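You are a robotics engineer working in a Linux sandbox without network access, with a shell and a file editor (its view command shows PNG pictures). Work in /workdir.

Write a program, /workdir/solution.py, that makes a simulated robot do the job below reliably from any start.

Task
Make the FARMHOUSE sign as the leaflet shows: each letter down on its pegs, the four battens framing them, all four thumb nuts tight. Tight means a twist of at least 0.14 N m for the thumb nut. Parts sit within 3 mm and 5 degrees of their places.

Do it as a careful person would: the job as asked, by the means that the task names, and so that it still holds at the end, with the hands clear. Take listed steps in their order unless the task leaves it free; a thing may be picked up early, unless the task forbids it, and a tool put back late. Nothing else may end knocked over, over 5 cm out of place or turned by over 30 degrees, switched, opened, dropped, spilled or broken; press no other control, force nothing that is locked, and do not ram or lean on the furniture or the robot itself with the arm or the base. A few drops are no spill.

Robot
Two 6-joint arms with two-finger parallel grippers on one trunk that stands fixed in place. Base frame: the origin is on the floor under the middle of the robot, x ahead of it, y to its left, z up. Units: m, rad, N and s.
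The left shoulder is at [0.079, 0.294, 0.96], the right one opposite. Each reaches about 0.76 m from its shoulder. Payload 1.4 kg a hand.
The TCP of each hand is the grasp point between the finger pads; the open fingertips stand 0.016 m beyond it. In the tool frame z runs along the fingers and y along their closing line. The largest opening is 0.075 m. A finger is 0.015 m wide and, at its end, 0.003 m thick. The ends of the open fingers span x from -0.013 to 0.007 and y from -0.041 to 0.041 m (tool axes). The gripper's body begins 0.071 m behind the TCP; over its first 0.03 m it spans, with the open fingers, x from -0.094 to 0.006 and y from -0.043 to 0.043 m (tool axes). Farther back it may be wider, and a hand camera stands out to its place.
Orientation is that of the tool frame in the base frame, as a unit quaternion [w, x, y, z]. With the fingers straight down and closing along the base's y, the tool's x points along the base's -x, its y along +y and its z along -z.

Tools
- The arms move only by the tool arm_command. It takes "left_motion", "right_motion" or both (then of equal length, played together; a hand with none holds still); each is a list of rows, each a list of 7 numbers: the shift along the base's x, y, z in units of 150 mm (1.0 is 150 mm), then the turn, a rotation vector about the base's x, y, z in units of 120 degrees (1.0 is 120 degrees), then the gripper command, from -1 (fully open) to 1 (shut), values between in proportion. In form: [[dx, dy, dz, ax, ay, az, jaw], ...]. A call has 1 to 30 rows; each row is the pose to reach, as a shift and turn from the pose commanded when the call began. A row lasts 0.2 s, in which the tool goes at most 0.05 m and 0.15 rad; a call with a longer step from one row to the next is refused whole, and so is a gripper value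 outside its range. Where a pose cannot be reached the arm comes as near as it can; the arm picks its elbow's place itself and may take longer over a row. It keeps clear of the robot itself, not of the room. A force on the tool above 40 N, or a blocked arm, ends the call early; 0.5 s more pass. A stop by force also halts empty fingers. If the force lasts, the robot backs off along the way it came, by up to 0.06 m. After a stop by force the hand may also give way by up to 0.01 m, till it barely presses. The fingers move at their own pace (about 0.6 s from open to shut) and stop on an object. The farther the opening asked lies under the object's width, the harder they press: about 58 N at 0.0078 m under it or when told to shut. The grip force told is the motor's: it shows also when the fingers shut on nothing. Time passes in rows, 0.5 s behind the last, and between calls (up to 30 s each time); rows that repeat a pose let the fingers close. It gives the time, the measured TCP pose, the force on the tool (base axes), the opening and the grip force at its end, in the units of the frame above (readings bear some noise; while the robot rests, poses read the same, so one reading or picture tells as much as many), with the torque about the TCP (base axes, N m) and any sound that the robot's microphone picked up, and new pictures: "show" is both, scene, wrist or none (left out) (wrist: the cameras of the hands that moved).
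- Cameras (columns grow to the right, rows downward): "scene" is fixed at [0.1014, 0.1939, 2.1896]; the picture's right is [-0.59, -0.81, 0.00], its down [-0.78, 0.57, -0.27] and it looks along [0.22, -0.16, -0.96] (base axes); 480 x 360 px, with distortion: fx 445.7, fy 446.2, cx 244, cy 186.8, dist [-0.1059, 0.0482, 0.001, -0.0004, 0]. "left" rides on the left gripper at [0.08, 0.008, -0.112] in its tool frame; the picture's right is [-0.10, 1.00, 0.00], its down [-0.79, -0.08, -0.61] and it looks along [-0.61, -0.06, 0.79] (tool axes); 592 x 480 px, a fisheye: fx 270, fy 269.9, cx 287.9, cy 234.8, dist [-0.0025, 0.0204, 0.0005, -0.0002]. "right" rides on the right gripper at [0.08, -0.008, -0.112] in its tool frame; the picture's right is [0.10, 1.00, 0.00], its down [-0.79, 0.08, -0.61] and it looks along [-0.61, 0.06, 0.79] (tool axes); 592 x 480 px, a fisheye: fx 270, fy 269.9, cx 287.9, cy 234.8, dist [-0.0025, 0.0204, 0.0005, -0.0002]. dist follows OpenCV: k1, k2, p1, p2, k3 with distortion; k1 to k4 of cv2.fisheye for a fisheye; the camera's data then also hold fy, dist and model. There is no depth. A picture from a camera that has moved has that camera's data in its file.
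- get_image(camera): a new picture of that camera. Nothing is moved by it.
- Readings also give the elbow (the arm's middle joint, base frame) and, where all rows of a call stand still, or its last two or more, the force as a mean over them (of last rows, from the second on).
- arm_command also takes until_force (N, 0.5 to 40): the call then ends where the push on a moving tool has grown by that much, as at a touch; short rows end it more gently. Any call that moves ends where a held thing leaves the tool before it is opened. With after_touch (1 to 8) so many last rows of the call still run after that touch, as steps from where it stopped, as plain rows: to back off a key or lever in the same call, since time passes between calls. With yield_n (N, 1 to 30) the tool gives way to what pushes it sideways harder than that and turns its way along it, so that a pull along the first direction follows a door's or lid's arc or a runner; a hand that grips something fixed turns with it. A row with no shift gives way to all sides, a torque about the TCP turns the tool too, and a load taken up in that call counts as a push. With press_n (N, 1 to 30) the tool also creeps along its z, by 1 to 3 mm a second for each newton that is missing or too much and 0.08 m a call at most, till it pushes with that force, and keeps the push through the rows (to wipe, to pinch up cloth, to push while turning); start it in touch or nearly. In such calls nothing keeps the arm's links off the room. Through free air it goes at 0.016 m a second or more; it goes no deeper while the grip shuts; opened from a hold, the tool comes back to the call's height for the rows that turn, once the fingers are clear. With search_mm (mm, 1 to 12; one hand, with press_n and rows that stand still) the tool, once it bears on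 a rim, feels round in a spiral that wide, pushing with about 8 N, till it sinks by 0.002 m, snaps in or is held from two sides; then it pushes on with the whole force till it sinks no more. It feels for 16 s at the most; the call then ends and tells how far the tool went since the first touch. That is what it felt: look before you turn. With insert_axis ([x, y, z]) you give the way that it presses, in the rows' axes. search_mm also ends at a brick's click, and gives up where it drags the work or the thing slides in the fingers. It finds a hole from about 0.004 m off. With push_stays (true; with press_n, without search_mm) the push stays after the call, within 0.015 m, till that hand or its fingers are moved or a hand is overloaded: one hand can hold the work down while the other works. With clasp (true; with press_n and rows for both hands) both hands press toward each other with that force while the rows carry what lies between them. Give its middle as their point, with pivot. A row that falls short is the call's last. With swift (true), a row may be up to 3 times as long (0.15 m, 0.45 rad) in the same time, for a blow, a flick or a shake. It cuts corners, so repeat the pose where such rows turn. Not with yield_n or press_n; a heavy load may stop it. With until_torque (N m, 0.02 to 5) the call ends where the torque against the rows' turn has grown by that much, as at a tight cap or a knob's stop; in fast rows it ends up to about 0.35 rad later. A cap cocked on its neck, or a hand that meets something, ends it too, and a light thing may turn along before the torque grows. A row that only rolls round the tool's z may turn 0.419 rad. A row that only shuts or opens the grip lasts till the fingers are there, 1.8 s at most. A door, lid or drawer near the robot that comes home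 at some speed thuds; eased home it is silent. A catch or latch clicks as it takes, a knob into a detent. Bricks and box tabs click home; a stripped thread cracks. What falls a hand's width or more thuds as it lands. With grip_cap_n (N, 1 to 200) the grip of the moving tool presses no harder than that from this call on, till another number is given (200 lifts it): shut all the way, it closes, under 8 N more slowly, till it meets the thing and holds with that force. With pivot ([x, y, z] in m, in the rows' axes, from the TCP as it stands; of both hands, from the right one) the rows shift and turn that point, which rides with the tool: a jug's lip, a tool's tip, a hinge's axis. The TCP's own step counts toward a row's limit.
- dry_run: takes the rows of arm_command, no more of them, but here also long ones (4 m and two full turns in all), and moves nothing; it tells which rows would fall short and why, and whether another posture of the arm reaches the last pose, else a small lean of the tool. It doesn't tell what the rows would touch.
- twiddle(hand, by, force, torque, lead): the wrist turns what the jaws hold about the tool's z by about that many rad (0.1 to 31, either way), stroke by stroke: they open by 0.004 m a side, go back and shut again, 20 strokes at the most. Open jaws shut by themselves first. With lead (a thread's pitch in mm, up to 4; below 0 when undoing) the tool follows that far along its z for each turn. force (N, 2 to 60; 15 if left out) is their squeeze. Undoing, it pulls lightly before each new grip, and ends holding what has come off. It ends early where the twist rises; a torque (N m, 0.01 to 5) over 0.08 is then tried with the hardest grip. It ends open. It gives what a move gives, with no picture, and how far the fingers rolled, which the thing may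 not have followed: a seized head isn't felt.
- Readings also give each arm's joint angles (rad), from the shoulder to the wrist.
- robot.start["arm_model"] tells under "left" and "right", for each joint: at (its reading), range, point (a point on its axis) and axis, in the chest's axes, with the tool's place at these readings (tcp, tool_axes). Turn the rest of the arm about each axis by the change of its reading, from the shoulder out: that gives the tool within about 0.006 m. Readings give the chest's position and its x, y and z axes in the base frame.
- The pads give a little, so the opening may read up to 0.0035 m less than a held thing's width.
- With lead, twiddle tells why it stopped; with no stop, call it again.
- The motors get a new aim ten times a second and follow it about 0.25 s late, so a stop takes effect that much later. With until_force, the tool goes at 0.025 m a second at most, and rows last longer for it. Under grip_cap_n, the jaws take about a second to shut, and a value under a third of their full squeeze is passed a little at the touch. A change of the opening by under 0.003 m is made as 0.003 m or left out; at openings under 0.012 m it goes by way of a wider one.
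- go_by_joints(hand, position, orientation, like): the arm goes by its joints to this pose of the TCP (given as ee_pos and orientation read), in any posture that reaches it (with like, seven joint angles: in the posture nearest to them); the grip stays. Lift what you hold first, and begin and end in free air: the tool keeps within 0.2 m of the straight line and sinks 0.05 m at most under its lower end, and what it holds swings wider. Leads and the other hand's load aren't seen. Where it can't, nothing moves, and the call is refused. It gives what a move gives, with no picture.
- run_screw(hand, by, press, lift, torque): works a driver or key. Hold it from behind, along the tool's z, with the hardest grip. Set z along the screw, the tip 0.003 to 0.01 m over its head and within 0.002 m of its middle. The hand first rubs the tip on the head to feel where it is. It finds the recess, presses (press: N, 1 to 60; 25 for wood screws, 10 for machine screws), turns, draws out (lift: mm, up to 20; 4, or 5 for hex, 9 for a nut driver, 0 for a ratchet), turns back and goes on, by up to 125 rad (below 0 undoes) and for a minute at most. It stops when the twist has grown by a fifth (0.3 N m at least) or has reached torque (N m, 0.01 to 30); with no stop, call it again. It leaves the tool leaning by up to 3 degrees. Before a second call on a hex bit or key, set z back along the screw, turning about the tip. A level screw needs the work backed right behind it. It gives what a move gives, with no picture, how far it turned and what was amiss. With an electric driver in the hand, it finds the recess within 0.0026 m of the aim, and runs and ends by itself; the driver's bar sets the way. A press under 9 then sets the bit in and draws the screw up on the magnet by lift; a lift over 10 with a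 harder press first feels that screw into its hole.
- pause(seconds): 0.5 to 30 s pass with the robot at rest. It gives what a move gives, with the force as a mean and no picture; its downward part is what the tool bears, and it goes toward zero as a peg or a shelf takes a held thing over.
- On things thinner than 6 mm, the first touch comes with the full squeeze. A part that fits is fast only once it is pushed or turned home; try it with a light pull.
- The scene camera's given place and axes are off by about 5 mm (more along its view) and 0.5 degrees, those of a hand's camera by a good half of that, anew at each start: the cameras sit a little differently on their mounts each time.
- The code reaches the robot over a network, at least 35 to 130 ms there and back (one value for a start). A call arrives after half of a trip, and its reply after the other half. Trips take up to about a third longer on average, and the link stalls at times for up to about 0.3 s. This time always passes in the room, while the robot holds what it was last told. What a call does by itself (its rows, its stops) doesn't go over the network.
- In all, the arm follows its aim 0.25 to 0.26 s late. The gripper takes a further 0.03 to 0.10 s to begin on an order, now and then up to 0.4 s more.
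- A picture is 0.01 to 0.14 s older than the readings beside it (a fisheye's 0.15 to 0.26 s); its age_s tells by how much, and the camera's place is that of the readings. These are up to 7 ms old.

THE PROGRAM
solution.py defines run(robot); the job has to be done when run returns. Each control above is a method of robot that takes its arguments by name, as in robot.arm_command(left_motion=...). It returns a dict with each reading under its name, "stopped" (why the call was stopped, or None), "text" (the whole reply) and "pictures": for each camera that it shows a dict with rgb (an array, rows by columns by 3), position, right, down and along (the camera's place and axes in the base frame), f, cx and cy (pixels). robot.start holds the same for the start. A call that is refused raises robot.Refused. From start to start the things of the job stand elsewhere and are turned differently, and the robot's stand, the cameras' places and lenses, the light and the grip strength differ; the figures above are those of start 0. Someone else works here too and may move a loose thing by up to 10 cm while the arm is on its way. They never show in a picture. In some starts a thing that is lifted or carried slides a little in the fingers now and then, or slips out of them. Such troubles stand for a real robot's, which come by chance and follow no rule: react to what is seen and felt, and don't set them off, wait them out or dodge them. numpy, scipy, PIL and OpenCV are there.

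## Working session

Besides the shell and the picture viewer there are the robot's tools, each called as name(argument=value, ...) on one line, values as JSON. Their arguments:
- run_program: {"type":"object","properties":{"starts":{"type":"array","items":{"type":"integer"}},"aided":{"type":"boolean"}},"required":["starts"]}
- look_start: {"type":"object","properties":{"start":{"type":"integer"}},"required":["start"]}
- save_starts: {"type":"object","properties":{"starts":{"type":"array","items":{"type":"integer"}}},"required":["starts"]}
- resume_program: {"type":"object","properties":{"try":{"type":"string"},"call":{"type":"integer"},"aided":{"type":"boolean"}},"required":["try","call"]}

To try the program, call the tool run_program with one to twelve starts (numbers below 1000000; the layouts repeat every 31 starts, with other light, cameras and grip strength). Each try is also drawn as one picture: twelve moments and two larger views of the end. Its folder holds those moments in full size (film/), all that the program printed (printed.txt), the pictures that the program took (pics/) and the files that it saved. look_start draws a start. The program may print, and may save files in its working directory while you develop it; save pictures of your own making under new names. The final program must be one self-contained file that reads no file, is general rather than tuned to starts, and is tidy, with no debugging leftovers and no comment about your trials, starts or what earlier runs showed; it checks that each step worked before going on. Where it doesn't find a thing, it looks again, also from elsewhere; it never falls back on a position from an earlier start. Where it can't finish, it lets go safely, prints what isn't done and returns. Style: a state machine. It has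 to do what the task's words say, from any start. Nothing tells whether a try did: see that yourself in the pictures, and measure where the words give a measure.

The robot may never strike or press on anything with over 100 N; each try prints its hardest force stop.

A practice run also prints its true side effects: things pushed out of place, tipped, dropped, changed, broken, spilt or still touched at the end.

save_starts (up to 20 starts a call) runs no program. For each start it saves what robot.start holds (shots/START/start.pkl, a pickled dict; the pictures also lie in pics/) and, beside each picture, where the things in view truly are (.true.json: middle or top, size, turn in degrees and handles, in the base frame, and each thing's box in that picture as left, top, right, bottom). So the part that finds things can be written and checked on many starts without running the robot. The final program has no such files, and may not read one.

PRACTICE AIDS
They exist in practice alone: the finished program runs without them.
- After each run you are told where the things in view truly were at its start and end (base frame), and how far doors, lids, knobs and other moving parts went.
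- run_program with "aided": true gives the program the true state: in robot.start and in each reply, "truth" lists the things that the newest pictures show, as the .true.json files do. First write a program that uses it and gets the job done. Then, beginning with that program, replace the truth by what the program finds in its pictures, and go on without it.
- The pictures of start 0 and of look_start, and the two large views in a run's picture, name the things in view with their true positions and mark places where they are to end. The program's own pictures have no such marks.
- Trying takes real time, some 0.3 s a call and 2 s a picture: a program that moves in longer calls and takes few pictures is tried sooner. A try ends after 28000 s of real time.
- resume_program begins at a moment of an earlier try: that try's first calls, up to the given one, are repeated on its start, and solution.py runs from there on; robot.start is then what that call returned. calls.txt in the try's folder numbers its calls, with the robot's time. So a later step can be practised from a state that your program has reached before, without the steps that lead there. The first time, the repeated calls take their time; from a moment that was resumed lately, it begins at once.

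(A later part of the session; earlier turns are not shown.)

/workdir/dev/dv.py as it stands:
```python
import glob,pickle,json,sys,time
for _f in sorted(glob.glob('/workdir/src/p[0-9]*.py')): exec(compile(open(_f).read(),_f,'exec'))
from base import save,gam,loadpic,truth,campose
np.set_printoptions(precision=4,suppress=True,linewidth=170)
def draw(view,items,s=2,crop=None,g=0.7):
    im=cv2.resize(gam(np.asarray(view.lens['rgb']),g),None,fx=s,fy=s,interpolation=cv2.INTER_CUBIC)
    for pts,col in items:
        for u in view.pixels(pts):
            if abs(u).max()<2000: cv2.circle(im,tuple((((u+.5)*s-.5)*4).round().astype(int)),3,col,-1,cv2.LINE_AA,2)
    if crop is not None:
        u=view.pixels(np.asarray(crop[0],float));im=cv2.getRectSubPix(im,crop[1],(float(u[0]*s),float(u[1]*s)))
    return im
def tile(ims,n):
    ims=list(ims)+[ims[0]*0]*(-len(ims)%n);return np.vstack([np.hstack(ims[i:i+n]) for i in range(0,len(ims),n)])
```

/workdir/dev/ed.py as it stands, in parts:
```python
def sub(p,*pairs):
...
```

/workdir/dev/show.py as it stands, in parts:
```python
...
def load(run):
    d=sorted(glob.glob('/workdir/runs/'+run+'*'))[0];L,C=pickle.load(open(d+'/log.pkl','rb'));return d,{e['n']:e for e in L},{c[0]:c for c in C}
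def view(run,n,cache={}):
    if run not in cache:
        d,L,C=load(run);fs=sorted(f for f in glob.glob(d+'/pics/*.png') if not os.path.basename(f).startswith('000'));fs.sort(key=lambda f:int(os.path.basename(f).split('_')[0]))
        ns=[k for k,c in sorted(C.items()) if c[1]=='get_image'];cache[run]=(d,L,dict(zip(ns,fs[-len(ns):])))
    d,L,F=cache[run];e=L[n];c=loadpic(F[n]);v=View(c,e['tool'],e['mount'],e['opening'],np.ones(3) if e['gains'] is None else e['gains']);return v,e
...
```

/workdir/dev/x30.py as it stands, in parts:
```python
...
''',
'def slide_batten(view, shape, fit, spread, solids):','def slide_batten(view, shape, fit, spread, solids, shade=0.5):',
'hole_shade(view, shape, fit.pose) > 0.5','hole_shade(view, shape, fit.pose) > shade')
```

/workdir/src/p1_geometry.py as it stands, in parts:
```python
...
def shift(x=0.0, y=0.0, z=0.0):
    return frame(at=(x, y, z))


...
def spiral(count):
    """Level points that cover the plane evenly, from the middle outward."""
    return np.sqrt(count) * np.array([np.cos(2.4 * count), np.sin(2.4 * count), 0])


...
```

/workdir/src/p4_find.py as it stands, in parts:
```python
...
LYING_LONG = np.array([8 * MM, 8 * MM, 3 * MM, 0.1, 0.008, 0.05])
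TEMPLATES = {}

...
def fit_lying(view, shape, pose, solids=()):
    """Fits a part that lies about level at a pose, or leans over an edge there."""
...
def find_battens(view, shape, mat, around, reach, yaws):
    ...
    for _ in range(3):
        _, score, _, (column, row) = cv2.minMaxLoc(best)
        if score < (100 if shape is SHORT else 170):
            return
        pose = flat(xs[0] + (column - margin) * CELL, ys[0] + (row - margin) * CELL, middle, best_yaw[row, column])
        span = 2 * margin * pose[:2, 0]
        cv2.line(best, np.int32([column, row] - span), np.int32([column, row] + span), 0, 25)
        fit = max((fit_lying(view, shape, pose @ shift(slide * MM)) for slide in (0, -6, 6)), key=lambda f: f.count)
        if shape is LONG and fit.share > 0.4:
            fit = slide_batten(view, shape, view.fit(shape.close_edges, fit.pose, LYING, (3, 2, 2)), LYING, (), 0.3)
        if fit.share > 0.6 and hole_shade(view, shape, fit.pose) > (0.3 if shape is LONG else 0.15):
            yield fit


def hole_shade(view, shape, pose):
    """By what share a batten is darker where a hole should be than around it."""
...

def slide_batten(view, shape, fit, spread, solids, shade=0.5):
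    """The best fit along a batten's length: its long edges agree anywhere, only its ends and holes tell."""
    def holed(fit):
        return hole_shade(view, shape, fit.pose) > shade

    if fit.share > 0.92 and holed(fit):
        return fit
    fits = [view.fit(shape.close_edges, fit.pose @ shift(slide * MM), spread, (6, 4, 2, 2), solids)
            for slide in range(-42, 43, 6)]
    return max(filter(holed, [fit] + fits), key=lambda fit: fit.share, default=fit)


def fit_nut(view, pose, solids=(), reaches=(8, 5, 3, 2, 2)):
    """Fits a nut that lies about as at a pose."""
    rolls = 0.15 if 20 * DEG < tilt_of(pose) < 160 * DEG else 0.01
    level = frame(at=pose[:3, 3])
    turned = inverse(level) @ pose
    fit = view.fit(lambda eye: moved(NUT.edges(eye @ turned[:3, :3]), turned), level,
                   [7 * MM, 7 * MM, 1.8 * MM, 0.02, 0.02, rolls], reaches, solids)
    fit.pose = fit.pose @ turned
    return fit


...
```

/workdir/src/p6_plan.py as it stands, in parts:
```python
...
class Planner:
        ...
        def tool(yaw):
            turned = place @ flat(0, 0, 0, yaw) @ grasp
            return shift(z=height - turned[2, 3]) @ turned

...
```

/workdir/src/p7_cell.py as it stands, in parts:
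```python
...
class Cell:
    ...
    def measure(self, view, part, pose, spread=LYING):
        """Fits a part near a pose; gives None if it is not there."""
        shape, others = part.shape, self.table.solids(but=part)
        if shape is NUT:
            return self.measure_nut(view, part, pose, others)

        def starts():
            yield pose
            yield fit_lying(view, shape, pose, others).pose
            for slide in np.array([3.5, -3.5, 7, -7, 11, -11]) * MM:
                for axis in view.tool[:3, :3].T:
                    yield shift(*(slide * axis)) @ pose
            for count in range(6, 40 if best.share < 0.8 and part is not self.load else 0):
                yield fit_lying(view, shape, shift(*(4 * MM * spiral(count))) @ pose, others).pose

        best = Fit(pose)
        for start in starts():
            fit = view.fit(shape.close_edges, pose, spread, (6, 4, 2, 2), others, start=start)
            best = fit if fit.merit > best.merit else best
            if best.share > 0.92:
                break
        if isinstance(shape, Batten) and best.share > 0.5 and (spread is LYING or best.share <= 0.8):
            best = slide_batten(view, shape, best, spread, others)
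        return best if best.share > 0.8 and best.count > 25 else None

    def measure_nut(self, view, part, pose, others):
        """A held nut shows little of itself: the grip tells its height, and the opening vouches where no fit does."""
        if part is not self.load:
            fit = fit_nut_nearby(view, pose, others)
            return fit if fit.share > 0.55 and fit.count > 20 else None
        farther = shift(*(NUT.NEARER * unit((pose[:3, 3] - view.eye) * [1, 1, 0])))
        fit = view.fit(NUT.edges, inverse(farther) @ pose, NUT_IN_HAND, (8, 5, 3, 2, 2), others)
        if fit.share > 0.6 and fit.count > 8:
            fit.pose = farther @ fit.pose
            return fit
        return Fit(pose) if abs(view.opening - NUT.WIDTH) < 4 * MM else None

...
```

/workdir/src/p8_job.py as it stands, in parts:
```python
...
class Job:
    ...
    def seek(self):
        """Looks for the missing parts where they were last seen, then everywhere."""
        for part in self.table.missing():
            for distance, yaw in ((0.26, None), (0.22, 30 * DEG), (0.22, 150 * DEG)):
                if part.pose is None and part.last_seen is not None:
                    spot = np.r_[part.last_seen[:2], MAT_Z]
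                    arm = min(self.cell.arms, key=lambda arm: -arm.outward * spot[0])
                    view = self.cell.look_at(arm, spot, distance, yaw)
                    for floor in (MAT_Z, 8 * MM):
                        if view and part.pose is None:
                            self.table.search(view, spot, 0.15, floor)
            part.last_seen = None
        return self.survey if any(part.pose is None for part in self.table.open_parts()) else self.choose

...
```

```bash
cd /workdir/dev; time python3 fb2.py 032
```

```text
start32 T (-9,107) (12,159) :: -(-8,103) y-0.2 0.95/224 h0.9| (-8,107) y0.8 0.97/205 h0.8| (-4,107) y-1.2 0.99/182 h0.7| (-9,107) y-0.0 0.98/165 h0.8| -(-1,152) y-0.7 0.97/210 h0.7|
start39 T (-10,107) (10,154) :: -(-7,101) y-0.2 0.95/222 h1.0| -(-20,104) y0.3 0.96/201 h1.0| (-8,107) y-0.7 0.97/177 h0.8| (-8,107) y0.0 0.99/165 h0.8| (-10,107) y1.1 0.97/206 h0.6| -(21,154) y0.2 0.98/221 h0.9|
start40 T (-6,125) :: -(8,155) y-1.4 0.99/217 h0.7| (7,159) y-1.3 0.99/287 h0.6| -(102,198) y-0.2 0.79/246 h0.6|
start44 T (10,159) :: (12,158) y0.3 1.00/422 h0.8| (3,159) y-0.0 0.99/280 h0.7| -(-37,202) y-1.2 0.95/248 h0.6| (-34,204) y-1.8 0.76/257 h0.5|
start65 T (-76,159) :: -(-80,153) y-0.2 1.00/294 h0.9| -(-77,155) y1.2 0.98/303 h1.0| (-79,157) y-0.3 0.99/211 h0.8| (-73,158) y0.2 1.00/386 h0.6| (-81,159) y0.1 0.93/346 h0.9| -(84,215) y-0.4 1.00/294 h0.8| -(84,216) y-0.8 1.00/460 h0.7| (84,220) y-1.8 0.93/214 h0.6| (85,228) y-2.6 0.82/387 h0.3|
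start67 T (-9,113) (12,160) :: -(-3,103) y0.2 0.91/193 h1.0| (-9,107) y0.3 0.99/160 h0.9| (-6,107) y0.0 1.00/401 h0.8| (-10,107) y-0.7 0.98/180 h0.7| (-7,127) y0.2 0.97/390 h0.7| -(20,153) y0.1 0.97/228 h1.0|
start71 T (12,159) :: -(4,152) y-0.8 0.98/214 h0.9| (6,159) y-0.8 0.98/286 h0.8| (133,199) y4.4 0.99/497 h0.4| -(101,200) y-0.6 0.79/244 h0.9|
start74 T (-10,107) (10,158) :: -(-14,104) y0.1 0.94/202 h1.0| (-5,107) y0.0 0.87/351 h0.9| -(23,154) y0.3 0.98/229 h0.9| (17,158) y0.2 1.00/426 h0.8|
start75 T (10,157) :: (14,158) y0.4 1.00/422 h0.8| (4,159) y0.0 0.99/284 h0.9| (-39,205) y-1.3 0.80/273 h0.7| -(-37,212) y-0.2 0.95/236 h0.7|
start79 T (-10,109) (8,158) :: -(-16,103) y1.0 0.95/206 h0.9| -(-18,104) y-0.2 0.96/224 h0.9| (-9,107) y-0.7 0.98/178 h0.8| -(-4,107) y0.0 0.87/321 h0.9| (-2,107) y0.3 0.98/398 h0.8| (-13,107) y-0.2 0.99/298 h0.9| -(-23,108) y0.3 1.00/266 h0.9| -(-3,152) y-0.5 0.98/209 h0.9| (-56,157) y-1.9 0.75/158 h0.5X| -(1,158) y0.1 0.99/367 h0.9| (6,158) y-0.3 0.99/280 h0.8|
start82 T (-11,112) (8,165) :: -(-6,103) y-0.1 0.91/215 h0.9| (-9,107) y0.4 0.97/385 h0.9| (-7,107) y-0.9 0.98/182 h0.8| -(13,154) y0.5 0.98/226 h1.0| (17,157) y0.2 1.00/419 h0.7| (15,158) y0.5 0.98/218 h0.7|
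start85 T (-14,101) (-70,124) :: (-67,100) y-4.6 0.81/203 h0.9| (-15,101) y1.1 0.98/412 h0.8| (-7,101) y1.4 0.97/392 h0.8| -(-57,117) y-0.9 0.76/220 h1.0| (-61,121) y1.1 0.96/451 h0.7| (-58,138) y1.5 0.93/249 h0.3|
real	0m38.056s
user	1m8.597s
sys	0m3.085s
```

```bash
cd /workdir/dev; cat ed.py; cat > x31.py <<'EOF'
from ed import *
sub('p4', '''        if shape is LONG and fit.share > 0.4:
            fit = slide_batten(view, shape, view.fit(shape.close_edges, fit.pose, LYING, (3, 2, 2)), LYING, (), 0.3)
        if fit.share > 0.6 and hole_shade(view, shape, fit.pose) > (0.3 if shape is LONG else 0.15):
            yield fit
''', '''        if fit.share > 0.75 and hole_shade(view, shape, fit.pose) > (0.3 if shape is LONG else 0.15):
            yield fit
        elif shape is LONG and fit.share > 0.4:
            near_end = slide_batten(view, shape, view.fit(shape.close_edges, fit.pose, LYING, (3, 2, 2)), LYING, ())
            if hole_shade(view, shape, near_end.pose) > HOLE_SHADE:
                yield Fit(near_end.pose, near_end.share, near_end.count // 4)
''',
'''def slide_batten(view, shape, fit, spread, solids, shade=0.5):''', '''def slide_batten(view, shape, fit, spread, solids):''',
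'''hole_shade(view, shape, fit.pose) > shade''', '''hole_shade(view, shape, fit.pose) > HOLE_SHADE''',
'''TEMPLATES = {}''', '''HOLE_SHADE = 0.5
TEMPLATES = {}''')
EOF
python3 x31.py; time python3 fb2.py 032
```

```text
def sub(p,*pairs):
    import glob
    p=glob.glob('/workdir/src/'+p+'*')[0];s=open(p).read()
    for a,b in zip(pairs[::2],pairs[1::2]):
        if isinstance(a,tuple):
            assert s.count(a[0])==1,(p,a,s.count(a[0]));i=s.index(a[0]);j=s.index(a[1],i) if a[1] else len(s);s=s[:i]+b+s[j:]
        else:
            assert s.count(a)==1,(p,a,s.count(a));s=s.replace(a,b)
    open(p,'w').write(s)
start32 T (-9,107) (12,159) :: -(-9,103) y-0.1 0.95/259 h0.9| (-8,106) y0.1 0.95/246 h0.8| (-10,107) y0.1 0.98/176 h0.8| (-9,107) y-0.2 1.00/361 h0.7| -(4,152) y-0.4 0.99/342 h0.8|
start39 T (-10,107) (10,154) :: -(-12,101) y-0.1 0.92/253 h1.0| -(-12,104) y0.0 0.99/236 h1.0| (-8,106) y-0.0 0.98/255 h0.6| (-9,106) y-0.3 1.00/373 h0.8| (-9,107) y0.1 0.94/166 h0.8| -(14,154) y0.4 0.98/369 h0.9|
start40 T (-6,125) :: -(8,155) y-1.4 0.99/54 h0.7| (7,159) y-1.3 0.99/71 h0.6| -(102,198) y-0.2 0.79/61 h0.6|
start44 T (10,159) :: (12,158) y0.3 1.00/105 h0.8| (3,159) y-0.0 0.99/70 h0.7| -(-37,202) y-1.2 0.95/62 h0.6| (-34,204) y-1.8 0.76/64 h0.5|
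start65 T (-76,159) :: -(-78,153) y-0.0 1.00/407 h0.9| -(-77,155) y0.7 0.99/440 h1.0| (-77,157) y0.5 0.97/463 h0.8| (-73,158) y0.2 1.00/96 h0.6| (-74,158) y0.2 0.89/568 h0.8| -(73,216) y-0.2 0.97/542 h0.8| -(76,216) y-0.5 0.92/599 h0.7| (90,220) y-0.6 0.96/558 h0.6|
start67 T (-9,113) (12,160) :: -(-7,103) y0.3 0.91/236 h1.0| (-9,107) y0.1 0.99/390 h0.9| (-11,107) y-0.1 1.00/356 h0.7| (-6,107) y0.0 1.00/100 h0.8| (-7,127) y0.2 0.97/97 h0.7| -(14,153) y0.4 0.98/384 h1.0|
start71 T (12,159) :: -(11,154) y-0.3 0.90/298 h0.7| (6,159) y-0.8 0.98/71 h0.8| -(101,200) y-0.6 0.79/61 h0.9|
start74 T (-10,107) (10,158) :: -(-8,105) y0.0 0.94/238 h1.0| (-4,107) y0.3 0.84/435 h0.9| -(15,154) y0.2 0.99/381 h0.9| (12,158) y0.2 0.99/626 h0.8|
start75 T (10,157) :: (5,157) y-1.2 0.88/567 h0.8| (10,160) y-0.1 0.85/554 h0.7| (-28,204) y-0.1 0.76/466 h0.7| -(-37,212) y-0.2 0.95/59 h0.7|
start79 T (-10,109) (8,158) :: -(-11,104) y0.4 0.97/251 h0.9| -(-16,104) y-0.1 0.94/264 h0.9| (-11,107) y-0.2 0.99/370 h0.8| -(-7,107) y0.1 0.96/391 h0.9| (-7,107) y0.2 0.98/600 h0.8| (-11,107) y-0.2 0.98/637 h1.0| -(-20,116) y-0.3 0.91/338 h0.7| -(3,152) y-0.2 1.00/347 h0.9| -(6,158) y0.0 0.99/531 h0.9| (11,158) y-0.2 0.95/611 h0.9|
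start82 T (-11,112) (8,165) :: -(-10,104) y0.0 0.91/243 h0.9| (-9,106) y0.1 0.96/574 h0.9| (-10,107) y-0.2 1.00/369 h0.8| -(10,154) y0.4 0.97/376 h1.0| (17,157) y0.2 1.00/104 h0.7| (11,158) y0.0 0.95/289 h0.7|
start85 T (-14,101) (-70,124) :: (-15,101) y1.1 0.98/103 h0.8| (-7,101) y1.4 0.97/98 h0.8| (-70,117) y1.6 0.84/363 h0.9| -(-73,119) y1.5 0.75/257 h1.0| (-67,122) y1.6 0.88/573 h0.6|
real	0m37.737s
user	1m10.731s
sys	0m2.917s
```

```bash
cd /workdir; awk -v a=118 -v b=200 '/^[a-z_]+ [0-9]+ t/{n=$2} n>=a&&n<=b' runs/032_start71/trace.txt | cut -c1-220
```

```text
choose 127 t212 rt617 
vet 127 t212 rt618 
approach 135 t212 rt623 long batten  cost6.3 at(11,154,-1) yaw-0 tilt0 left w20 o48 p34 l30 right w20 o48 p9 l-30
  see 139 l 0.88/296 (0.2,0.0,0.2) o47.9
    fit long batten 0.93/144 (1.5,4.7,-3.6) tilt7.8
  see 140 r 0.84/155 (-0.6,0.9,-0.4) o48.0
    fit long batten 0.95/174 (-1.8,4.1,-1.7) tilt0.6
  see 142 l 0.88/98 (0.3,0.0,0.1) o47.9
    fit long batten 0.91/132 (7.3,1.4,-5.3) tilt2.9
  see 143 r 0.73/78 (-0.4,-0.8,-3.3) o48.0
    fit long batten 1.00/200 (-1.1,0.5,2.2) tilt0.5
grip 147 t231 rt681 
    move 149 (0.9,7.7,7.5) F[-2.2, 0.6, 8.1] (-0.6,-0.2,0.0) F[-5.5, -0.1, 7.5]
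    move 152 (1.8,-5.9,-10.8) F[0.0, 0.7, -4.2] (-2.2,-1.8,-5.3) F[0.9, -0.1, -5.2]
carry 152 t240 rt747 
  see 153 l 0.99/71 (0.8,-0.4,-0.4) o19.1
    fit long batten 0.84/94 (-1.8,3.8,2.9) tilt28.4
  see 154 r 0.72/91 (0.9,-0.7,-0.7) o19.2
    fit long batten 1.00/82 (-2.0,5.2,-7.3) tilt30.3
align 156 t246 rt770 
  see 157 l 0.75/549 (0.1,-1.1,0.4) o19.1
    fit long batten none
!! Lost the long batten does not show where it should be 157
PRINT align: the long batten does not show where it should be
recover 157 t246 rt773 
put_back 157 t246 rt773 
let_go 160 t256 rt809 
choose 166 t264 rt845 
seek 166 t264 rt845 
  see 170 r 0.91/760 (0.2,-1.5,0.6) o29.1
  see 172 r 0.94/650 (0.5,-1.2,-1.2) o29.1
  see 174 r 0.92/816 (0.1,-0.6,0.7) o29.1
survey 174 t283 rt884 
  see 176 r 0.91/357 (-0.2,0.4,-0.2) o29.1
  see 178 r 0.91/137 (1.3,1.2,0.9) o29.1
  see 180 r 0.94/32 (-0.0,0.7,0.2) o29.1
  see 182 r 0.77/180 (-1.1,0.2,-0.4) o29.1
  see 184 r 0.85/183 (-0.0,0.4,0.4) o29.1
  see 186 r 0.93/907 (0.1,-0.3,0.4) o29.1
  see 189 l 0.95/452 (-1.3,-0.5,-1.7) o29.0
  see 191 l 0.96/123 (-0.5,0.7,0.6) o29.0
  see 193 l 0.94/632 (-0.9,0.8,0.4) o29.0
  see 195 l 0.82/440 (0.3,1.1,0.3) o29.0
  see 197 l 0.79/150 (-1.1,0.7,1.2) o29.0
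  see 199 l 0.90/1120 (-0.5,-0.9,-0.0) o29.0
  see 202 r 0.93/200 (0.7,-1.2,0.5) o29.1
  see 204 r 0.67/8 (0.6,0.7,0.1) o29.1
  see 206 r 0.00/0 (-0.0,-0.0,-0.0) o29.1
  see 208 r 0.93/901 (0.9,-0.1,-0.5) o29.1
  see 210 r 0.91/1081 (-0.6,-0.7,0.3) o29.1
  see 213 l 0.94/181 (0.6,-1.1,-1.0) o29.0
  see 215 l 0.91/126 (0.0,-0.3,1.9) o29.0
  see 217 l 0.88/285 (0.3,2.6,1.2) o29.0
  see 219 l 0.94/909 (-0.4,-1.8,-3.3) o29.0
  see 221 l 0.93/648 (0.2,-0.8,-1.1) o29.0
```

```bash
cd /workdir; awk -v a=150 -v b=200 '/^[a-z_]+ [0-9]+ t/{n=$2} n>=a&&n<=b' runs/032_start40/trace.txt | cut -c1-220
```

```text
approach 156 t272 rt766 long batten  cost5.7 at(-9,125,-1) yaw0 tilt0 left w20 o48 p36 l24 right w20 o48 p9 l-24
  see 160 l 0.83/530 (-0.1,1.3,0.8) o48.3
    fit long batten 0.96/145 (2.7,0.7,-2.0) tilt0.5
  see 161 r 0.76/225 (0.2,0.4,-0.7) o47.8
    fit long batten 0.96/158 (-0.8,2.5,-4.5) tilt10.3
  see 163 l 0.74/295 (0.2,-0.2,0.7) o48.3
    fit long batten 0.99/150 (2.0,-0.4,1.3) tilt0.7
  see 164 r 0.77/133 (-0.1,0.3,-1.5) o47.8
    fit long batten 0.99/191 (-0.8,-2.9,1.7) tilt0.8
grip 167 t290 rt804 
    move 169 (-1.3,2.0,0.5) F[-3.8, 0.8, 6.5] (0.9,1.0,1.6) F[4.3, 1.7, 9.7]
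    move 172 (1.6,-3.9,-7.3) F[-0.1, 0.0, -4.6] (0.2,-3.0,-5.7) F[-0.2, 0.4, -4.9]
carry 172 t299 rt856 
  see 173 l 0.77/375 (-0.8,0.5,1.7) o19.3
    fit long batten 0.95/82 (0.7,2.0,-4.1) tilt21.9
  see 174 r 0.76/186 (-1.6,-0.8,-1.0) o19.6
    fit long batten 0.99/73 (0.6,1.6,-3.8) tilt23.1
align 176 t304 rt875 
  see 177 l 0.74/484 (0.3,-0.4,0.4) o19.1
    fit long batten none
!! Lost the long batten does not show where it should be 177
PRINT align: the long batten does not show where it should be
recover 177 t304 rt878 
put_back 177 t304 rt878 
let_go 180 t314 rt911 
choose 186 t322 rt949 
seek 186 t322 rt949 
  see 190 l 0.85/775 (0.2,-1.5,-1.6) o29.2
  see 192 l 0.87/805 (-0.3,-0.1,-0.7) o29.2
  see 194 l 0.87/808 (0.9,-0.6,-0.3) o29.2
survey 194 t338 rt984 
  see 197 r 0.88/403 (1.1,-0.0,-0.7) o29.4
  see 199 r 0.84/148 (-0.7,1.3,-1.3) o29.4
  see 201 r 0.69/11 (-3.1,0.1,1.8) o29.4
  see 204 r 0.61/64 (-0.7,-0.3,1.1) o29.4
  see 206 r 0.76/65 (-0.2,-0.8,-0.2) o29.4
```

```bash
cd /workdir/dev; python3 show.py "at=(0,0,0.0)" "size=(560,440)" s=2 cols=3 032_start71 153 154 157 032_start40 173 174 177
```

```text
(no output)
```

View /workdir/v/o.png

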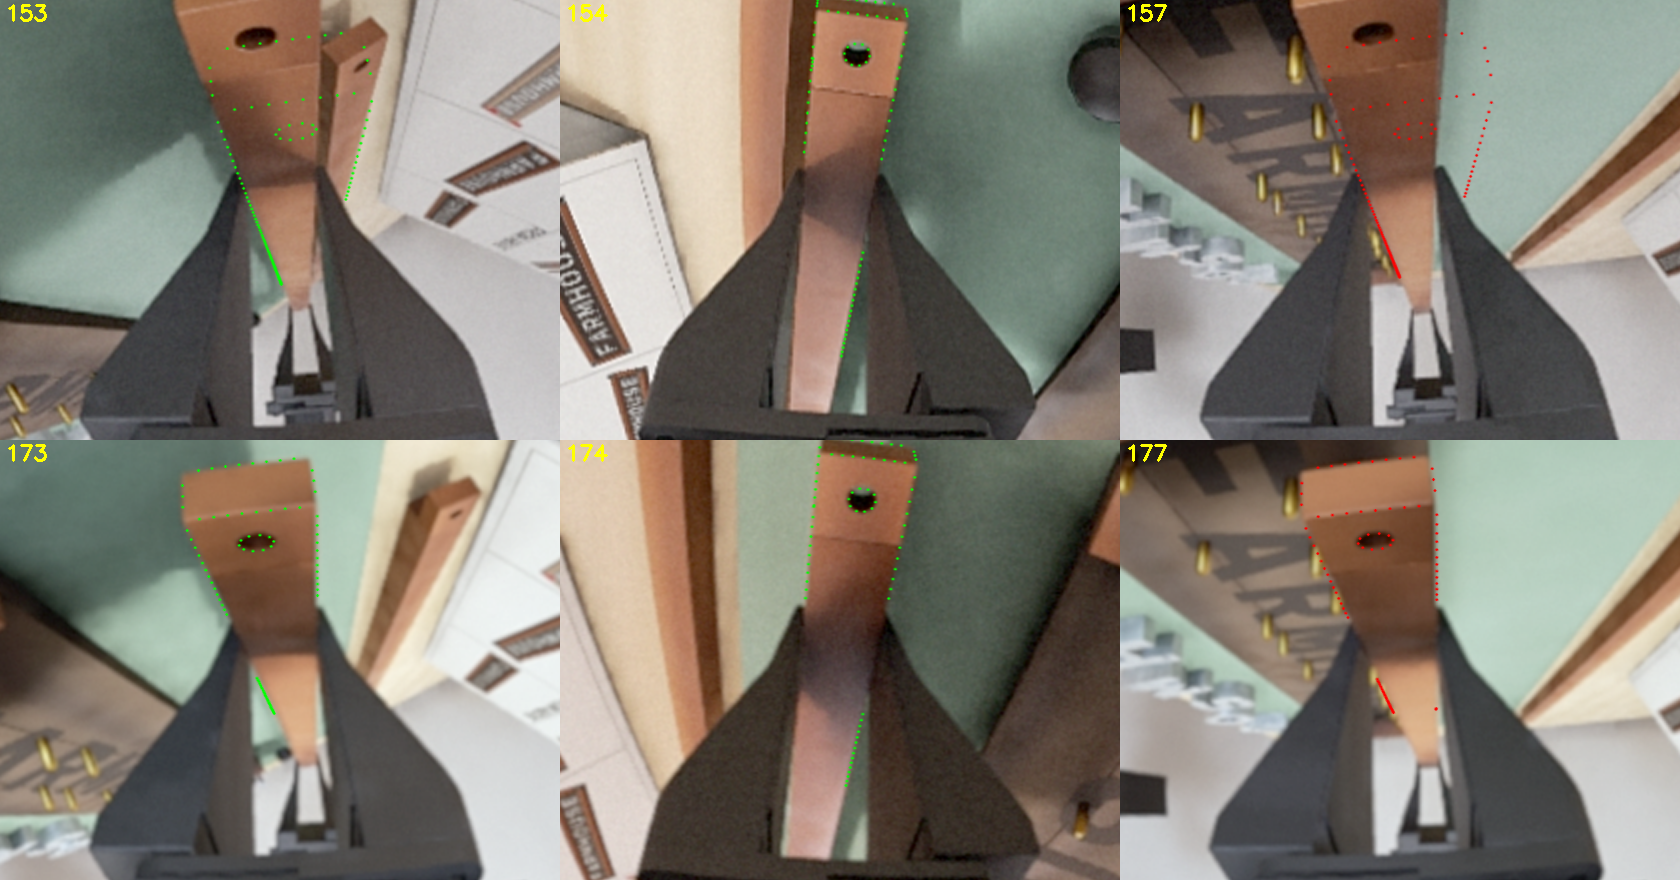

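```bash
cd /workdir/dev; cat mb1.py; echo; cat mb2.py; echo; grep -n "def close_edges" -B2 -A12 ../src/p2_shapes.py | head -60; grep -n "^CHANNELS\|^ANY_CHANGE\|ORANGE" ../src/p2_shapes.py; sed -n 1,30p ../src/p2_shapes.py
```

```text
from show import *
from multiprocessing import Pool
class Tb:
    def __init__(s,so): s.so=so
    def solids(s,but=None): return s.so
def one(run):
    d,L,C=load(run);out=[]
    for n,e in L.items():
        for name,p0,p in e['fits']:
            sh=SH[name]
            if not isinstance(sh,Batten): continue
            v,_=view(run,n);part=Part(sh)
            so=[(SH[a],b) for a,b in e['solids']];own=[i for i,(a,b) in enumerate(so) if a is sh]
            if own: so.pop(min(own,key=lambda i:norm(so[i][1][:3,3]-p0[:3,3])))
            c=Cell.__new__(Cell);c.table=Tb(so);held=e['state'] in('carry','align','lay_down');c.load=part if held else None
            spread=IN_HAND if held else ON_STUDS if e['state']=='check' else LYING
            t=time.time();f=c.measure(v,part,p0,spread);t=time.time()-t
            end=lambda P:apply(P,at_height(sh.holes,0))[norm(apply(p0,at_height(sh.holes,0))-v.eye,axis=1).argmin()]
            diff=np.inf if (f is None)!=(p is None) else 0 if f is None else norm(end(f.pose)-end(p))
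            out.append((run,n,e['state'],name,diff,f is None,t,f and '%.2f/%d h%.2f'%(f.share,f.count,hole_shade(v,sh,f.pose)),f and mm((end(f.pose)-end(p0))@p0[:3,:3],0),p is not None and mm((end(p)-end(p0))@p0[:3,:3],0),f and f.pose))
    return out
if __name__=='__main__':
    runs=[os.path.basename(d) for r in sys.argv[1:] for d in sorted(glob.glob('/workdir/runs/%s*'%r))]
    R=sum(Pool(6).map(one,runs),[]);pickle.dump(R,open('/tmp/mb1.pkl','wb'))
    print(len(R),'mean t %.2f max %.1f'%(np.mean([r[6] for r in R]),max(r[6] for r in R)))
    for r in R:
        if r[4]>.0015 or r[5]: print(*r[:4],'%.1fs'%r[6],*r[7:10])

from show import *
R=pickle.load(open('/tmp/mb1.pkl','rb'));want=[a.split(':') for a in sys.argv[1:]];ims=[]
for s,n in want:
    r=[r for r in R if r[0].endswith('start'+s) and r[1]==int(n)][0];v,e=view(r[0],r[1]);sh=SH[r[3]];it=[]
    for P,c in((e['fits'][0][2],(255,0,0)),(r[10],(0,255,0))):
        if P is not None:
            ed=v.visible_edges(sh.close_edges,P);ed=ed[np.abs(ed[:,3])<.5] if c[0] else ed;it.append((apply(P,ed[:,:3]),c))
    im=draw(v,it,2,(apply(v.tool,np.array((0.01,0,0.045))),(520,440)),.7);cv2.putText(im,s+':'+n,(5,20),0,.7,(255,255,0),2);ims.append(im)
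save('o',tile(ims,4))

82-        raise NotImplementedError
83-
84:    def close_edges(self, eye):
85-        """The edges for a close look at a part that is known to be there, whatever lies behind it."""
86-        edges = self.edges(eye)
87-        return np.c_[edges[:, :6], np.full(len(edges), ANY)]
88-
89-
90-WORD = "FARMHOUSE"
91-HOLE = 6.0
92-LETTER_PITCH, LETTER_HEIGHT = 60.0, 16.0
93-BATTEN_WIDTH, BATTEN_HEIGHT = 20.0, 18.0
94-BOARD_LENGTH, BOARD_WIDTH, BOARD_HEIGHT = 600.0, 134.0, 10.0
95-STUD_X, STUD_Y = 290.0, 57.0
96-PEG_HEIGHT, PEG_RADIUS = 14.5 * MM, 2.4 * MM
--
154-        return np.vstack([self.face, self.bores])
155-
156:    def close_edges(self, eye):
157-        channels = np.r_[np.full(len(self.face), ANY), np.full(len(self.bores), DIM)]
158-        return np.c_[self.edges(eye)[:, :6], channels]
159-
160-
161-LETTERS = {name: Letter(name) for name in WORD}
162-
163-
164-def letter_place(name):
165-    """Where a letter belongs, in the board's frame: its top's middle, x along the word."""
166-    return shift((WORD.index(name) - 4) * LETTER_PITCH * MM, 0, LETTER_HEIGHT * MM / 2)
167-
168-
--
234-        return edges[~self.crossed(edges[:, :3], unit(eye - edges[:, :3]))]
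235-
236:    def close_edges(self, eye):
237-        edges = super().close_edges(eye)
238-        return edges[np.abs(edges[:, 0] - eye[0]) < 0.25]
239-
240-
241-SHORT = Batten("short batten", BOARD_WIDTH, True, [(0, 0, 90, BATTEN_WIDTH)])
242-LONG = Batten("long batten", BOARD_LENGTH, False, [(x, 0, 90, BATTEN_WIDTH) for x in (245, -245, 225, -225, 262, -262)])
243-
244-
245-class Nut(Shape):
246-    """A thumb nut: two round bodies, the knob and the collar. It can lie at each of the TILTS."""
247-
248-    # Radius and height as they show: against a bright ground, black looks smaller than it is.
4:RED, GREEN, TIN, ORANGE, BRASS, LIGHT, DIM, ANY = range(8)
5:CHANNELS = np.array([(1, 0, 0), (0, 1, 0), (-0.5, 1.5, -2), (-1.3, 1.8, 0), (-1, -1, 2), (1 / 3, 1 / 3, 1 / 3),
7:ANY_CHANGE = np.array([(1 / 3, 1 / 3, 1 / 3), (1.5, -1.5, 0), (0.5, 0.5, -1)])
213:                line = edges_along([start, stop], ORANGE, 2.0 if norm(stop - start) < 30 else 3.0, 1.5, closed=False)
# ---------------------------------------------------------------- the shapes of the parts

# An edge is sought in one channel, a mix of red, green and blue; ANY takes any change of colour.
RED, GREEN, TIN, ORANGE, BRASS, LIGHT, DIM, ANY = range(8)
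CHANNELS = np.array([(1, 0, 0), (0, 1, 0), (-0.5, 1.5, -2), (-1.3, 1.8, 0), (-1, -1, 2), (1 / 3, 1 / 3, 1 / 3),
                     (-1, 0, 0), (0, 0, 0)])
ANY_CHANGE = np.array([(1 / 3, 1 / 3, 1 / 3), (1.5, -1.5, 0), (0.5, 0.5, -1)])


def arc(x, y, radius, start, end, pieces):
    angles = np.linspace(start, end, pieces + 1) * DEG
    return list(zip(x + radius * np.cos(angles), y + radius * np.sin(angles)))


def twice(points):
    return points + [(-x, -y) for x, y in points]


def box(length, width, x=0.0):
    return [(x + a * length / 2, b * width / 2) for a, b in ((-1, -1), (1, -1), (1, 1), (-1, 1))]


def edges_along(points, channel, step, margin=1.0, closed=True):
    """Samples of a line in mm, as rows: place, direction, channel.

    In the picture the channel has to rise toward the line's right.
    """
    points = np.asarray(points, float)
    rows = []
    for a, b in zip(points if closed else points[:-1], np.roll(points, -1, 0)):
```

```bash
cd /workdir/dev; nproc; (time python3 mb1.py 032 031) > /tmp/mb_before.txt 2>&1; cp /tmp/mb1.pkl /tmp/mb_before.pkl; cat /tmp/mb_before.txt | cut -c1-160; python3 - <<'EOF'
import pickle,numpy as np
R=pickle.load(open('/tmp/mb_before.pkl','rb'))
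for st in('approach','carry','align','check','drag','lay_down'):
    for nm in('short batten','long batten'):
        X=[r for r in R if r[2]==st and r[3]==nm and r[7]]
        if not X: continue
        h=np.array([float(r[7].split('h')[1]) for r in X]);s=np.array([float(r[7].split('/')[0]) for r in X])
        print(st,nm,len(X),'h pct',np.percentile(h,[0,2,5,25,50]).round(2),'share',np.percentile(s,[0,2,5,25,50]).round(2))
        if st in('carry','align','approach'): print('   low:',[(r[0][:3]+r[0][-2:],r[1],r[7],r[8]) for r,a in zip(X,h) if a<.5])
EOF
```

```text
2
1170 mean t 0.27 max 5.9
032_start40 177 align long batten 0.8s None None False
032_start71 157 align long batten 1.4s None None False
032_start85 103 approach short batten 3.3s None None False
031_start16 160 approach long batten 1.5s 0.90/141 h0.95 (-4,5,4) (-2,5,1)
031_start32 190 approach long batten 1.5s 0.91/125 h0.95 (12,3,-2) (0,3,3)
031_start32 191 approach long batten 1.9s 0.96/189 h0.97 (11,6,-0) (-2,6,-2)
031_start39 86 approach short batten 3.7s None None False
031_start39 120 approach short batten 3.0s 0.98/187 h0.85 (2,-22,-7) False
031_start39 163 approach short batten 1.2s 0.92/176 h0.84 (2,-11,-8) False
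031_start39 173 approach short batten 1.3s 0.98/175 h0.81 (2,-11,-7) False
031_start39 183 approach short batten 1.4s 0.98/174 h0.82 (3,-11,-7) False
031_start39 193 approach short batten 1.3s 0.97/171 h0.82 (3,-10,-7) False
031_start65 174 align long batten 0.0s None None False
031_start74 187 approach long batten 1.0s 0.99/167 h0.96 (-4,9,-5) False
031_start75 172 approach long batten 1.4s 0.98/145 h0.94 (-11,-5,0) (1,-5,-1)
031_start75 174 approach long batten 1.4s 0.91/126 h0.93 (-5,1,-2) (1,-1,2)
031_start75 183 carry long batten 1.1s 0.92/81 h0.87 (-1,-0,-10) False
031_start75 211 drag long batten 1.0s 0.93/108 h0.89 (8,-2,3) (-12,-4,11)
031_start75 233 approach long batten 1.1s 0.99/176 h0.99 (1,14,-9) (8,14,-7)
031_start75 267 approach long batten 1.3s 0.88/149 h0.84 (-20,5,13) (-8,5,12)
031_start79 158 approach long batten 1.2s 1.00/154 h0.96 (-8,7,-3) (-1,7,-1)
031_start82 186 approach long batten 1.4s 0.96/157 h0.92 (-5,7,-5) (3,7,-5)
031_start82 187 approach long batten 1.1s 0.94/147 h0.96 (-6,5,1) False
031_start82 203 approach long batten 1.2s 0.87/139 h0.89 (8,-2,6) (4,-2,6)
031_start85 163 approach long batten 2.9s 0.84/114 h0.92 (35,-3,6) False
031_start85 218 carry long batten 0.7s 0.95/105 h0.96 (-2,-0,-12) False
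031_start85 291 approach long batten 1.5s 0.85/128 h0.23 (25,-1,-8) False
031_start85 311 approach long batten 1.4s None None False

real	1m9.256s
user	2m13.135s
sys	0m0.969s
approach short batten 107 h pct [0.71 0.73 0.74 0.82 0.91] share [0.83 0.86 0.89 0.95 0.97]
   low: []
approach long batten 205 h pct [0.1  0.84 0.87 0.94 0.96] share [0.82 0.84 0.86 0.92 0.96]
   low: [('03175', 250, '0.87/139 h0.10', '(-8,5,10)'), ('03185', 291, '0.85/128 h0.23', '(25,-1,-8)')]
carry short batten 47 h pct [0.42 0.42 0.64 0.75 0.81] share [0.82 0.88 0.88 0.94 0.97]
   low: [('03240', 95, '0.95/104 h0.42', '(1,0,-6)'), ('03265', 76, '1.00/109 h0.42', '(0,0,0)')]
carry long batten 86 h pct [0.   0.38 0.55 0.86 0.91] share [0.84 0.9  0.92 0.96 0.99]
   low: [('03244', 327, '0.97/74 h0.49', '(1,1,-2)'), ('03271', 153, '0.84/94 h0.00', '(-2,5,0)'), ('03285', 289, '1.00/87 h0.43', '(2,1,-9)'), ('03174', 218, '0.94/62 h0.25', '(-1,0,-7)')]
align short batten 206 h pct [0.78 0.8  0.82 0.9  0.93] share [0.85 0.88 0.89 0.94 0.97]
   low: []
align long batten 377 h pct [0.   0.   0.   0.88 0.94] share [0.85 0.88 0.9  0.96 0.99]
   low: [('03240', 252, '0.88/102 h0.00', '(13,1,2)'), ('03240', 254, '0.90/99 h0.00', '(-2,0,2)'), ('03240', 256, '0.88/103 h0.00', '(3,-0,-1)'), ('03240', 258, '0.86/97 h0.00', '(0,-0,-0)'), ('03240', 260, '0.91/101 h0.00', '(-4,0,0)'), ('03240', 262, '0.89/102 h0.00', '(-0,0,0)'), ('03240', 266, '0.88/95 h0.11', '(-5,-0,-1)'), ('03240', 270, '0.90/100 h0.16', '(0,0,1)'), ('03240', 272, '0.88/96 h0.00', '(1,-0,-0)'), ('03240', 274, '0.88/101 h0.00', '(3,-0,0)'), ('03240', 278, '0.91/106 h0.00', '(-1,0,2)'), ('03240', 280, '0.90/100 h0.00', '(-4,-0,-1)'), ('03240', 282, '0.87/97 h0.00', '(-1,-0,-2)'), ('03116', 136, '1.00/39 h0.00', '(0,-0,-3)'), ('03116', 139, '1.00/26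 h0.00', '(0,-0,1)'), ('03132', 128, '0.95/75 h0.45', '(1,-0,0)'), ('03132', 134, '0.95/72 h0.41', '(0,-0,0)'), ('03132', 137, '0.96/73 h0.45', '(0,-0,-0)'), ('03132', 152, '1.00/30 h0.00', '(0,0,-0)'), ('03132', 155, '0.97/34 h0.00', '(-0,0,0)'), ('03132', 158, '1.00/33 h0.00', '(0,0,-0)'), ('03132', 161, '1.00/32 h0.00', '(0,-0,0)'), ('03132', 164, '0.91/48 h0.00', '(-0,-0,-1)'), ('03165', 159, '0.95/55 h0.00', '(0,-1,-3)'), ('03165', 171, '1.00/31 h0.00', '(0,0,1)'), ('03174', 165, '1.00/48 h0.00', '(0,-0,-2)'), ('03174', 168, '0.97/60 h0.00', '(-3,-0,-4)'), ('03179', 244, '0.98/49 h0.00', '(0,-0,-2)'), ('03179', 247, '0.88/42 h0.00', '(0,0,-0)'), ('03189', 153, '1.00/46 h0.00', '(0,-0,-1)')]
check short batten 47 h pct [0.   0.   0.   0.02 0.24] share [0.85 0.85 0.86 0.9  0.92]
check long batten 74 h pct [0. 0. 0. 0. 0.] share [0.98 0.98 1.   1.   1.  ]
drag short batten 1 h pct [0.91 0.91 0.91 0.91 0.91] share [0.93 0.93 0.93 0.93 0.93]
drag long batten 14 h pct [0.   0.   0.   0.87 0.92] share [0.93 0.93 0.94 0.96 0.97]
```

```bash
cd /workdir/dev; cat > x32.py <<'EOF'
from ed import *
sub('p4', '''        if fit.share > 0.75 and hole_shade(view, shape, fit.pose) > (0.3 if shape is LONG else 0.15):
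            yield fit
        elif shape is LONG and fit.share > 0.4:
            near_end = slide_batten(view, shape, view.fit(shape.close_edges, fit.pose, LYING, (3, 2, 2)), LYING, ())
            if hole_shade(view, shape, near_end.pose) > HOLE_SHADE:
                yield Fit(near_end.pose, near_end.share, near_end.count // 4)
''', '''        if fit.share > 0.75 and hole_shade(view, shape, fit.pose) > (0.3 if shape is LONG else 0.15):
            yield fit
        elif shape is LONG and fit.share > 0.4:
            near_end = view.fit(shape.close_edges, fit.pose, LYING, (3, 2, 2)).pose
            fits = [view.fit(shape.close_edges, pose, LYING, (6, 4, 2, 2)) for pose in lengthwise(near_end)]
            yield max((Fit(fit.pose, fit.share, fit.count // 4) for fit in fits if hole_shade(view, shape, fit.pose) > 0.5),
                      key=lambda fit: fit.share, default=Fit(near_end))
''',
('def slide_batten(', 'def fit_nut(view'), '''def lengthwise(pose):
    """Poses along a batten's length: its long edges agree anywhere, only its ends and holes tell."""
    return [pose @ shift(slide * MM) for slide in sorted(range(-42, 43, 6), key=abs)]


''',
'''HOLE_SHADE = 0.5
''', '')
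sub('p7', ('''        def starts():
            yield pose''', '    def measure_nut('), '''        by_hole = isinstance(shape, Batten) and spread is not ON_STUDS
        plane = view.tool[:3, [0, 2, 1]] if part is self.load else np.eye(3)

        def sound(fit):
            return fit.count > 25 and (fit.share > 0.7 and hole_shade(view, shape, fit.pose) > 0.33 if by_hole else fit.share > 0.8)

        def starts():
            yield pose
            yield fit_lying(view, shape, pose, others).pose
            for slide in np.array([3.5, -3.5, 7, -7, 11, -11]) * MM:
                for axis in view.tool[:3, :3].T:
                    yield shift(*(slide * axis)) @ pose
            yield from lengthwise(best.pose) * by_hole
            if best.share < 0.8 or not sound(best):
                for count in range(6, 40):
                    yield fit_lying(view, shape, shift(*(plane @ spiral(count) * 4 * MM)) @ pose, others).pose
                yield from lengthwise(best.pose) * by_hole

        best = Fit(pose)
        for start in starts():
            fit = view.fit(shape.close_edges, pose, spread, (6, 4, 2, 2), others, start=start)
            best = max(best, fit, key=lambda fit: (sound(fit), fit.merit))
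            if best.share > 0.92 and sound(best):
                break
        return best if sound(best) else None

''', '''            return self.measure_nut(view, part, pose, others)

        by_hole''', '''            return self.measure_nut(view, part, pose, others)
        by_hole''')
sub('p8', '''            for distance, yaw in ((0.26, None), (0.22, 30 * DEG), (0.22, 150 * DEG)):
                if part.pose is None and part.last_seen is not None:
                    spot = np.r_[part.last_seen[:2], MAT_Z]
''', '''            for distance, yaw, end in ((0.26, None, 0.2), (0.22, 150 * DEG, -0.2), (0.22, 30 * DEG, 0.2)):
                if part.pose is None and part.last_seen is not None:
                    spot = np.r_[part.last_seen[:2] + (end * (part.shape is LONG), 0), MAT_Z]
''')
EOF
python3 x32.py; (time python3 mb1.py 032 031) 2>&1 | cut -c1-160
```

```text
1170 mean t 0.40 max 6.4
032_start40 177 align long batten 5.8s None None False
032_start40 252 align long batten 1.6s 0.86/102 h0.49 (19,1,3) (13,1,2)
032_start40 254 align long batten 1.7s 0.87/90 h0.99 (-10,0,3) (-2,0,2)
032_start40 256 align long batten 1.5s 0.88/102 h0.57 (6,-0,-1) (3,-0,-1)
032_start40 258 align long batten 1.5s 0.83/99 h0.41 (4,-0,-0) (0,-0,-0)
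032_start40 260 align long batten 1.5s 0.88/94 h0.98 (-12,0,1) (-4,0,0)
032_start40 262 align long batten 1.5s 0.85/91 h0.95 (-9,-0,-0) (-0,0,0)
032_start40 266 align long batten 1.5s 0.90/91 h0.98 (-9,-0,-1) (-5,-0,-1)
032_start40 270 align long batten 1.6s 0.83/100 h0.64 (10,0,-2) (0,0,1)
032_start40 272 align long batten 1.6s 0.87/104 h0.69 (11,-0,-0) (1,-0,-0)
032_start40 274 align long batten 1.6s 0.88/93 h0.97 (-6,-0,-0) (3,-0,0)
032_start40 278 align long batten 1.4s 0.89/107 h0.58 (0,0,1) (-1,0,2)
032_start40 280 align long batten 1.6s 0.85/106 h0.69 (10,-0,-2) (-4,-0,-1)
032_start40 282 align long batten 1.6s 0.87/93 h0.96 (-11,-0,-3) (-1,-0,-2)
032_start65 212 approach long batten 1.6s 0.85/136 h0.47 (6,-1,6) (11,-1,0)
032_start65 213 approach long batten 1.0s 1.00/168 h0.98 (11,4,-4) (11,4,-3)
032_start71 59 approach short batten 6.4s 0.93/122 h0.76 (21,17,2) (22,17,-1)
032_start71 153 carry long batten 5.4s 0.90/92 h0.79 (-2,0,-15) (-2,5,0)
032_start71 157 align long batten 5.6s 0.87/95 h0.70 (-1,-4,-16) False
032_start79 224 approach long batten 1.7s 0.90/170 h0.98 (5,8,-2) (4,10,-5)
032_start85 103 approach short batten 5.0s None None False
032_start85 276 approach long batten 1.6s 0.98/145 h0.97 (-1,2,-1) (-5,5,-5)
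032_start85 279 approach long batten 1.6s 0.97/144 h0.97 (0,-2,4) (-4,1,-0)
031_start16 136 align long batten 1.3s 0.83/50 h0.42 (8,0,-0) (0,-0,-3)
031_start16 139 align long batten 4.9s None None (0,-0,1)
031_start16 160 approach long batten 1.6s 0.92/143 h0.95 (-3,5,3) (-2,5,1)
031_start16 163 approach long batten 1.4s 0.94/147 h0.97 (-0,-0,-0) (1,1,-2)
031_start32 152 align long batten 5.8s None None (0,0,-0)
031_start32 155 align long batten 5.0s None None (-0,0,0)
031_start32 158 align long batten 5.6s None None (0,0,-0)
031_start32 161 align long batten 5.5s None None (0,-0,0)
031_start32 164 align long batten 5.2s None None (-0,-0,-1)
031_start32 190 approach long batten 1.3s 0.94/135 h0.95 (12,3,-2) (0,3,3)
031_start32 191 approach long batten 1.0s 0.95/189 h0.97 (11,6,-0) (-2,6,-2)
031_start39 86 approach short batten 5.6s None None False
031_start39 120 approach short batten 3.2s 0.98/187 h0.85 (2,-22,-7) False
031_start39 163 approach short batten 2.0s 0.92/176 h0.84 (2,-11,-8) False
031_start39 173 approach short batten 1.0s 0.98/175 h0.81 (2,-11,-7) False
031_start39 183 approach short batten 1.0s 0.98/174 h0.82 (3,-11,-7) False
031_start39 193 approach short batten 1.6s 0.97/171 h0.82 (3,-10,-7) False
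031_start65 159 align long batten 4.6s None None (0,-1,-3)
031_start65 171 align long batten 4.1s None None (0,0,1)
031_start65 174 align long batten 0.1s 0.98/43 h0.38 (-3,-0,-2) False
031_start67 217 approach long batten 1.6s 0.93/149 h0.93 (1,-0,-1) (2,2,-4)
031_start71 215 drag long batten 5.9s None None (1,-4,-3)
031_start71 275 drag long batten 5.5s None None (-14,10,-7)
031_start74 165 align long batten 4.9s None None (0,-0,-2)
031_start74 168 align long batten 4.8s None None (-3,-0,-4)
031_start74 187 approach long batten 1.6s 0.88/161 h0.96 (-5,6,-0) False
031_start74 218 carry long batten 4.2s 0.77/50 h0.48 (1,0,-8) (-1,0,-7)
031_start75 172 approach long batten 1.0s 0.98/145 h0.94 (-11,-5,1) (1,-5,-1)
031_start75 174 approach long batten 1.4s 0.91/126 h0.93 (-5,1,-2) (1,-1,2)
031_start75 183 carry long batten 5.5s 0.86/76 h0.87 (0,-1,-11) False
031_start75 210 drag long batten 5.0s None None (-1,6,-3)
031_start75 211 drag long batten 1.1s 0.92/107 h0.89 (8,-2,3) (-12,-4,11)
031_start75 233 approach long batten 0.9s 0.99/176 h0.99 (0,14,-9) (8,14,-7)
031_start75 250 approach long batten 1.4s 0.99/173 h0.98 (0,14,-8) (-8,5,10)
031_start75 267 approach long batten 1.0s 0.90/152 h0.87 (-20,5,12) (-8,5,12)
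031_start79 158 approach long batten 0.9s 1.00/153 h0.96 (-8,7,-3) (-1,7,-1)
031_start79 244 align long batten 3.6s None None (0,-0,-2)
031_start79 247 align long batten 3.3s None None (0,0,-0)
031_start82 66 carry short batten 0.9s 0.94/85 h0.67 (-3,0,0) (-2,0,-1)
031_start82 186 approach long batten 1.1s 0.96/157 h0.92 (-5,7,-5) (3,7,-5)
031_start82 187 approach long batten 1.4s 0.92/144 h0.96 (-6,5,1) False
031_start82 203 approach long batten 1.3s 0.90/142 h0.91 (9,-2,4) (4,-2,6)
031_start85 163 approach long batten 1.5s 0.84/112 h0.92 (35,-3,7) False
031_start85 218 carry long batten 0.6s 0.95/105 h0.96 (-2,-0,-12) False
031_start85 291 approach long batten 4.2s None None False
031_start85 311 approach long batten 2.3s None None False
031_start89 153 align long batten 4.0s None None (0,-0,-1)

real	1m33.451s
user	3m2.111s
sys	0m0.806s
```

```bash
cd /workdir/dev; sed -i 's/r\[0\].endswith(.start.+s) and r\[1\]==int(n)/r[0].endswith("start"+s) and r[1]==int(n)/' mb2.py; python3 mb2.py 40:177 40:252 40:254 40:270 71:153 71:157 71:215 75:210 65:212 85:103 74:218 85:291
```

```text
(no output)
```

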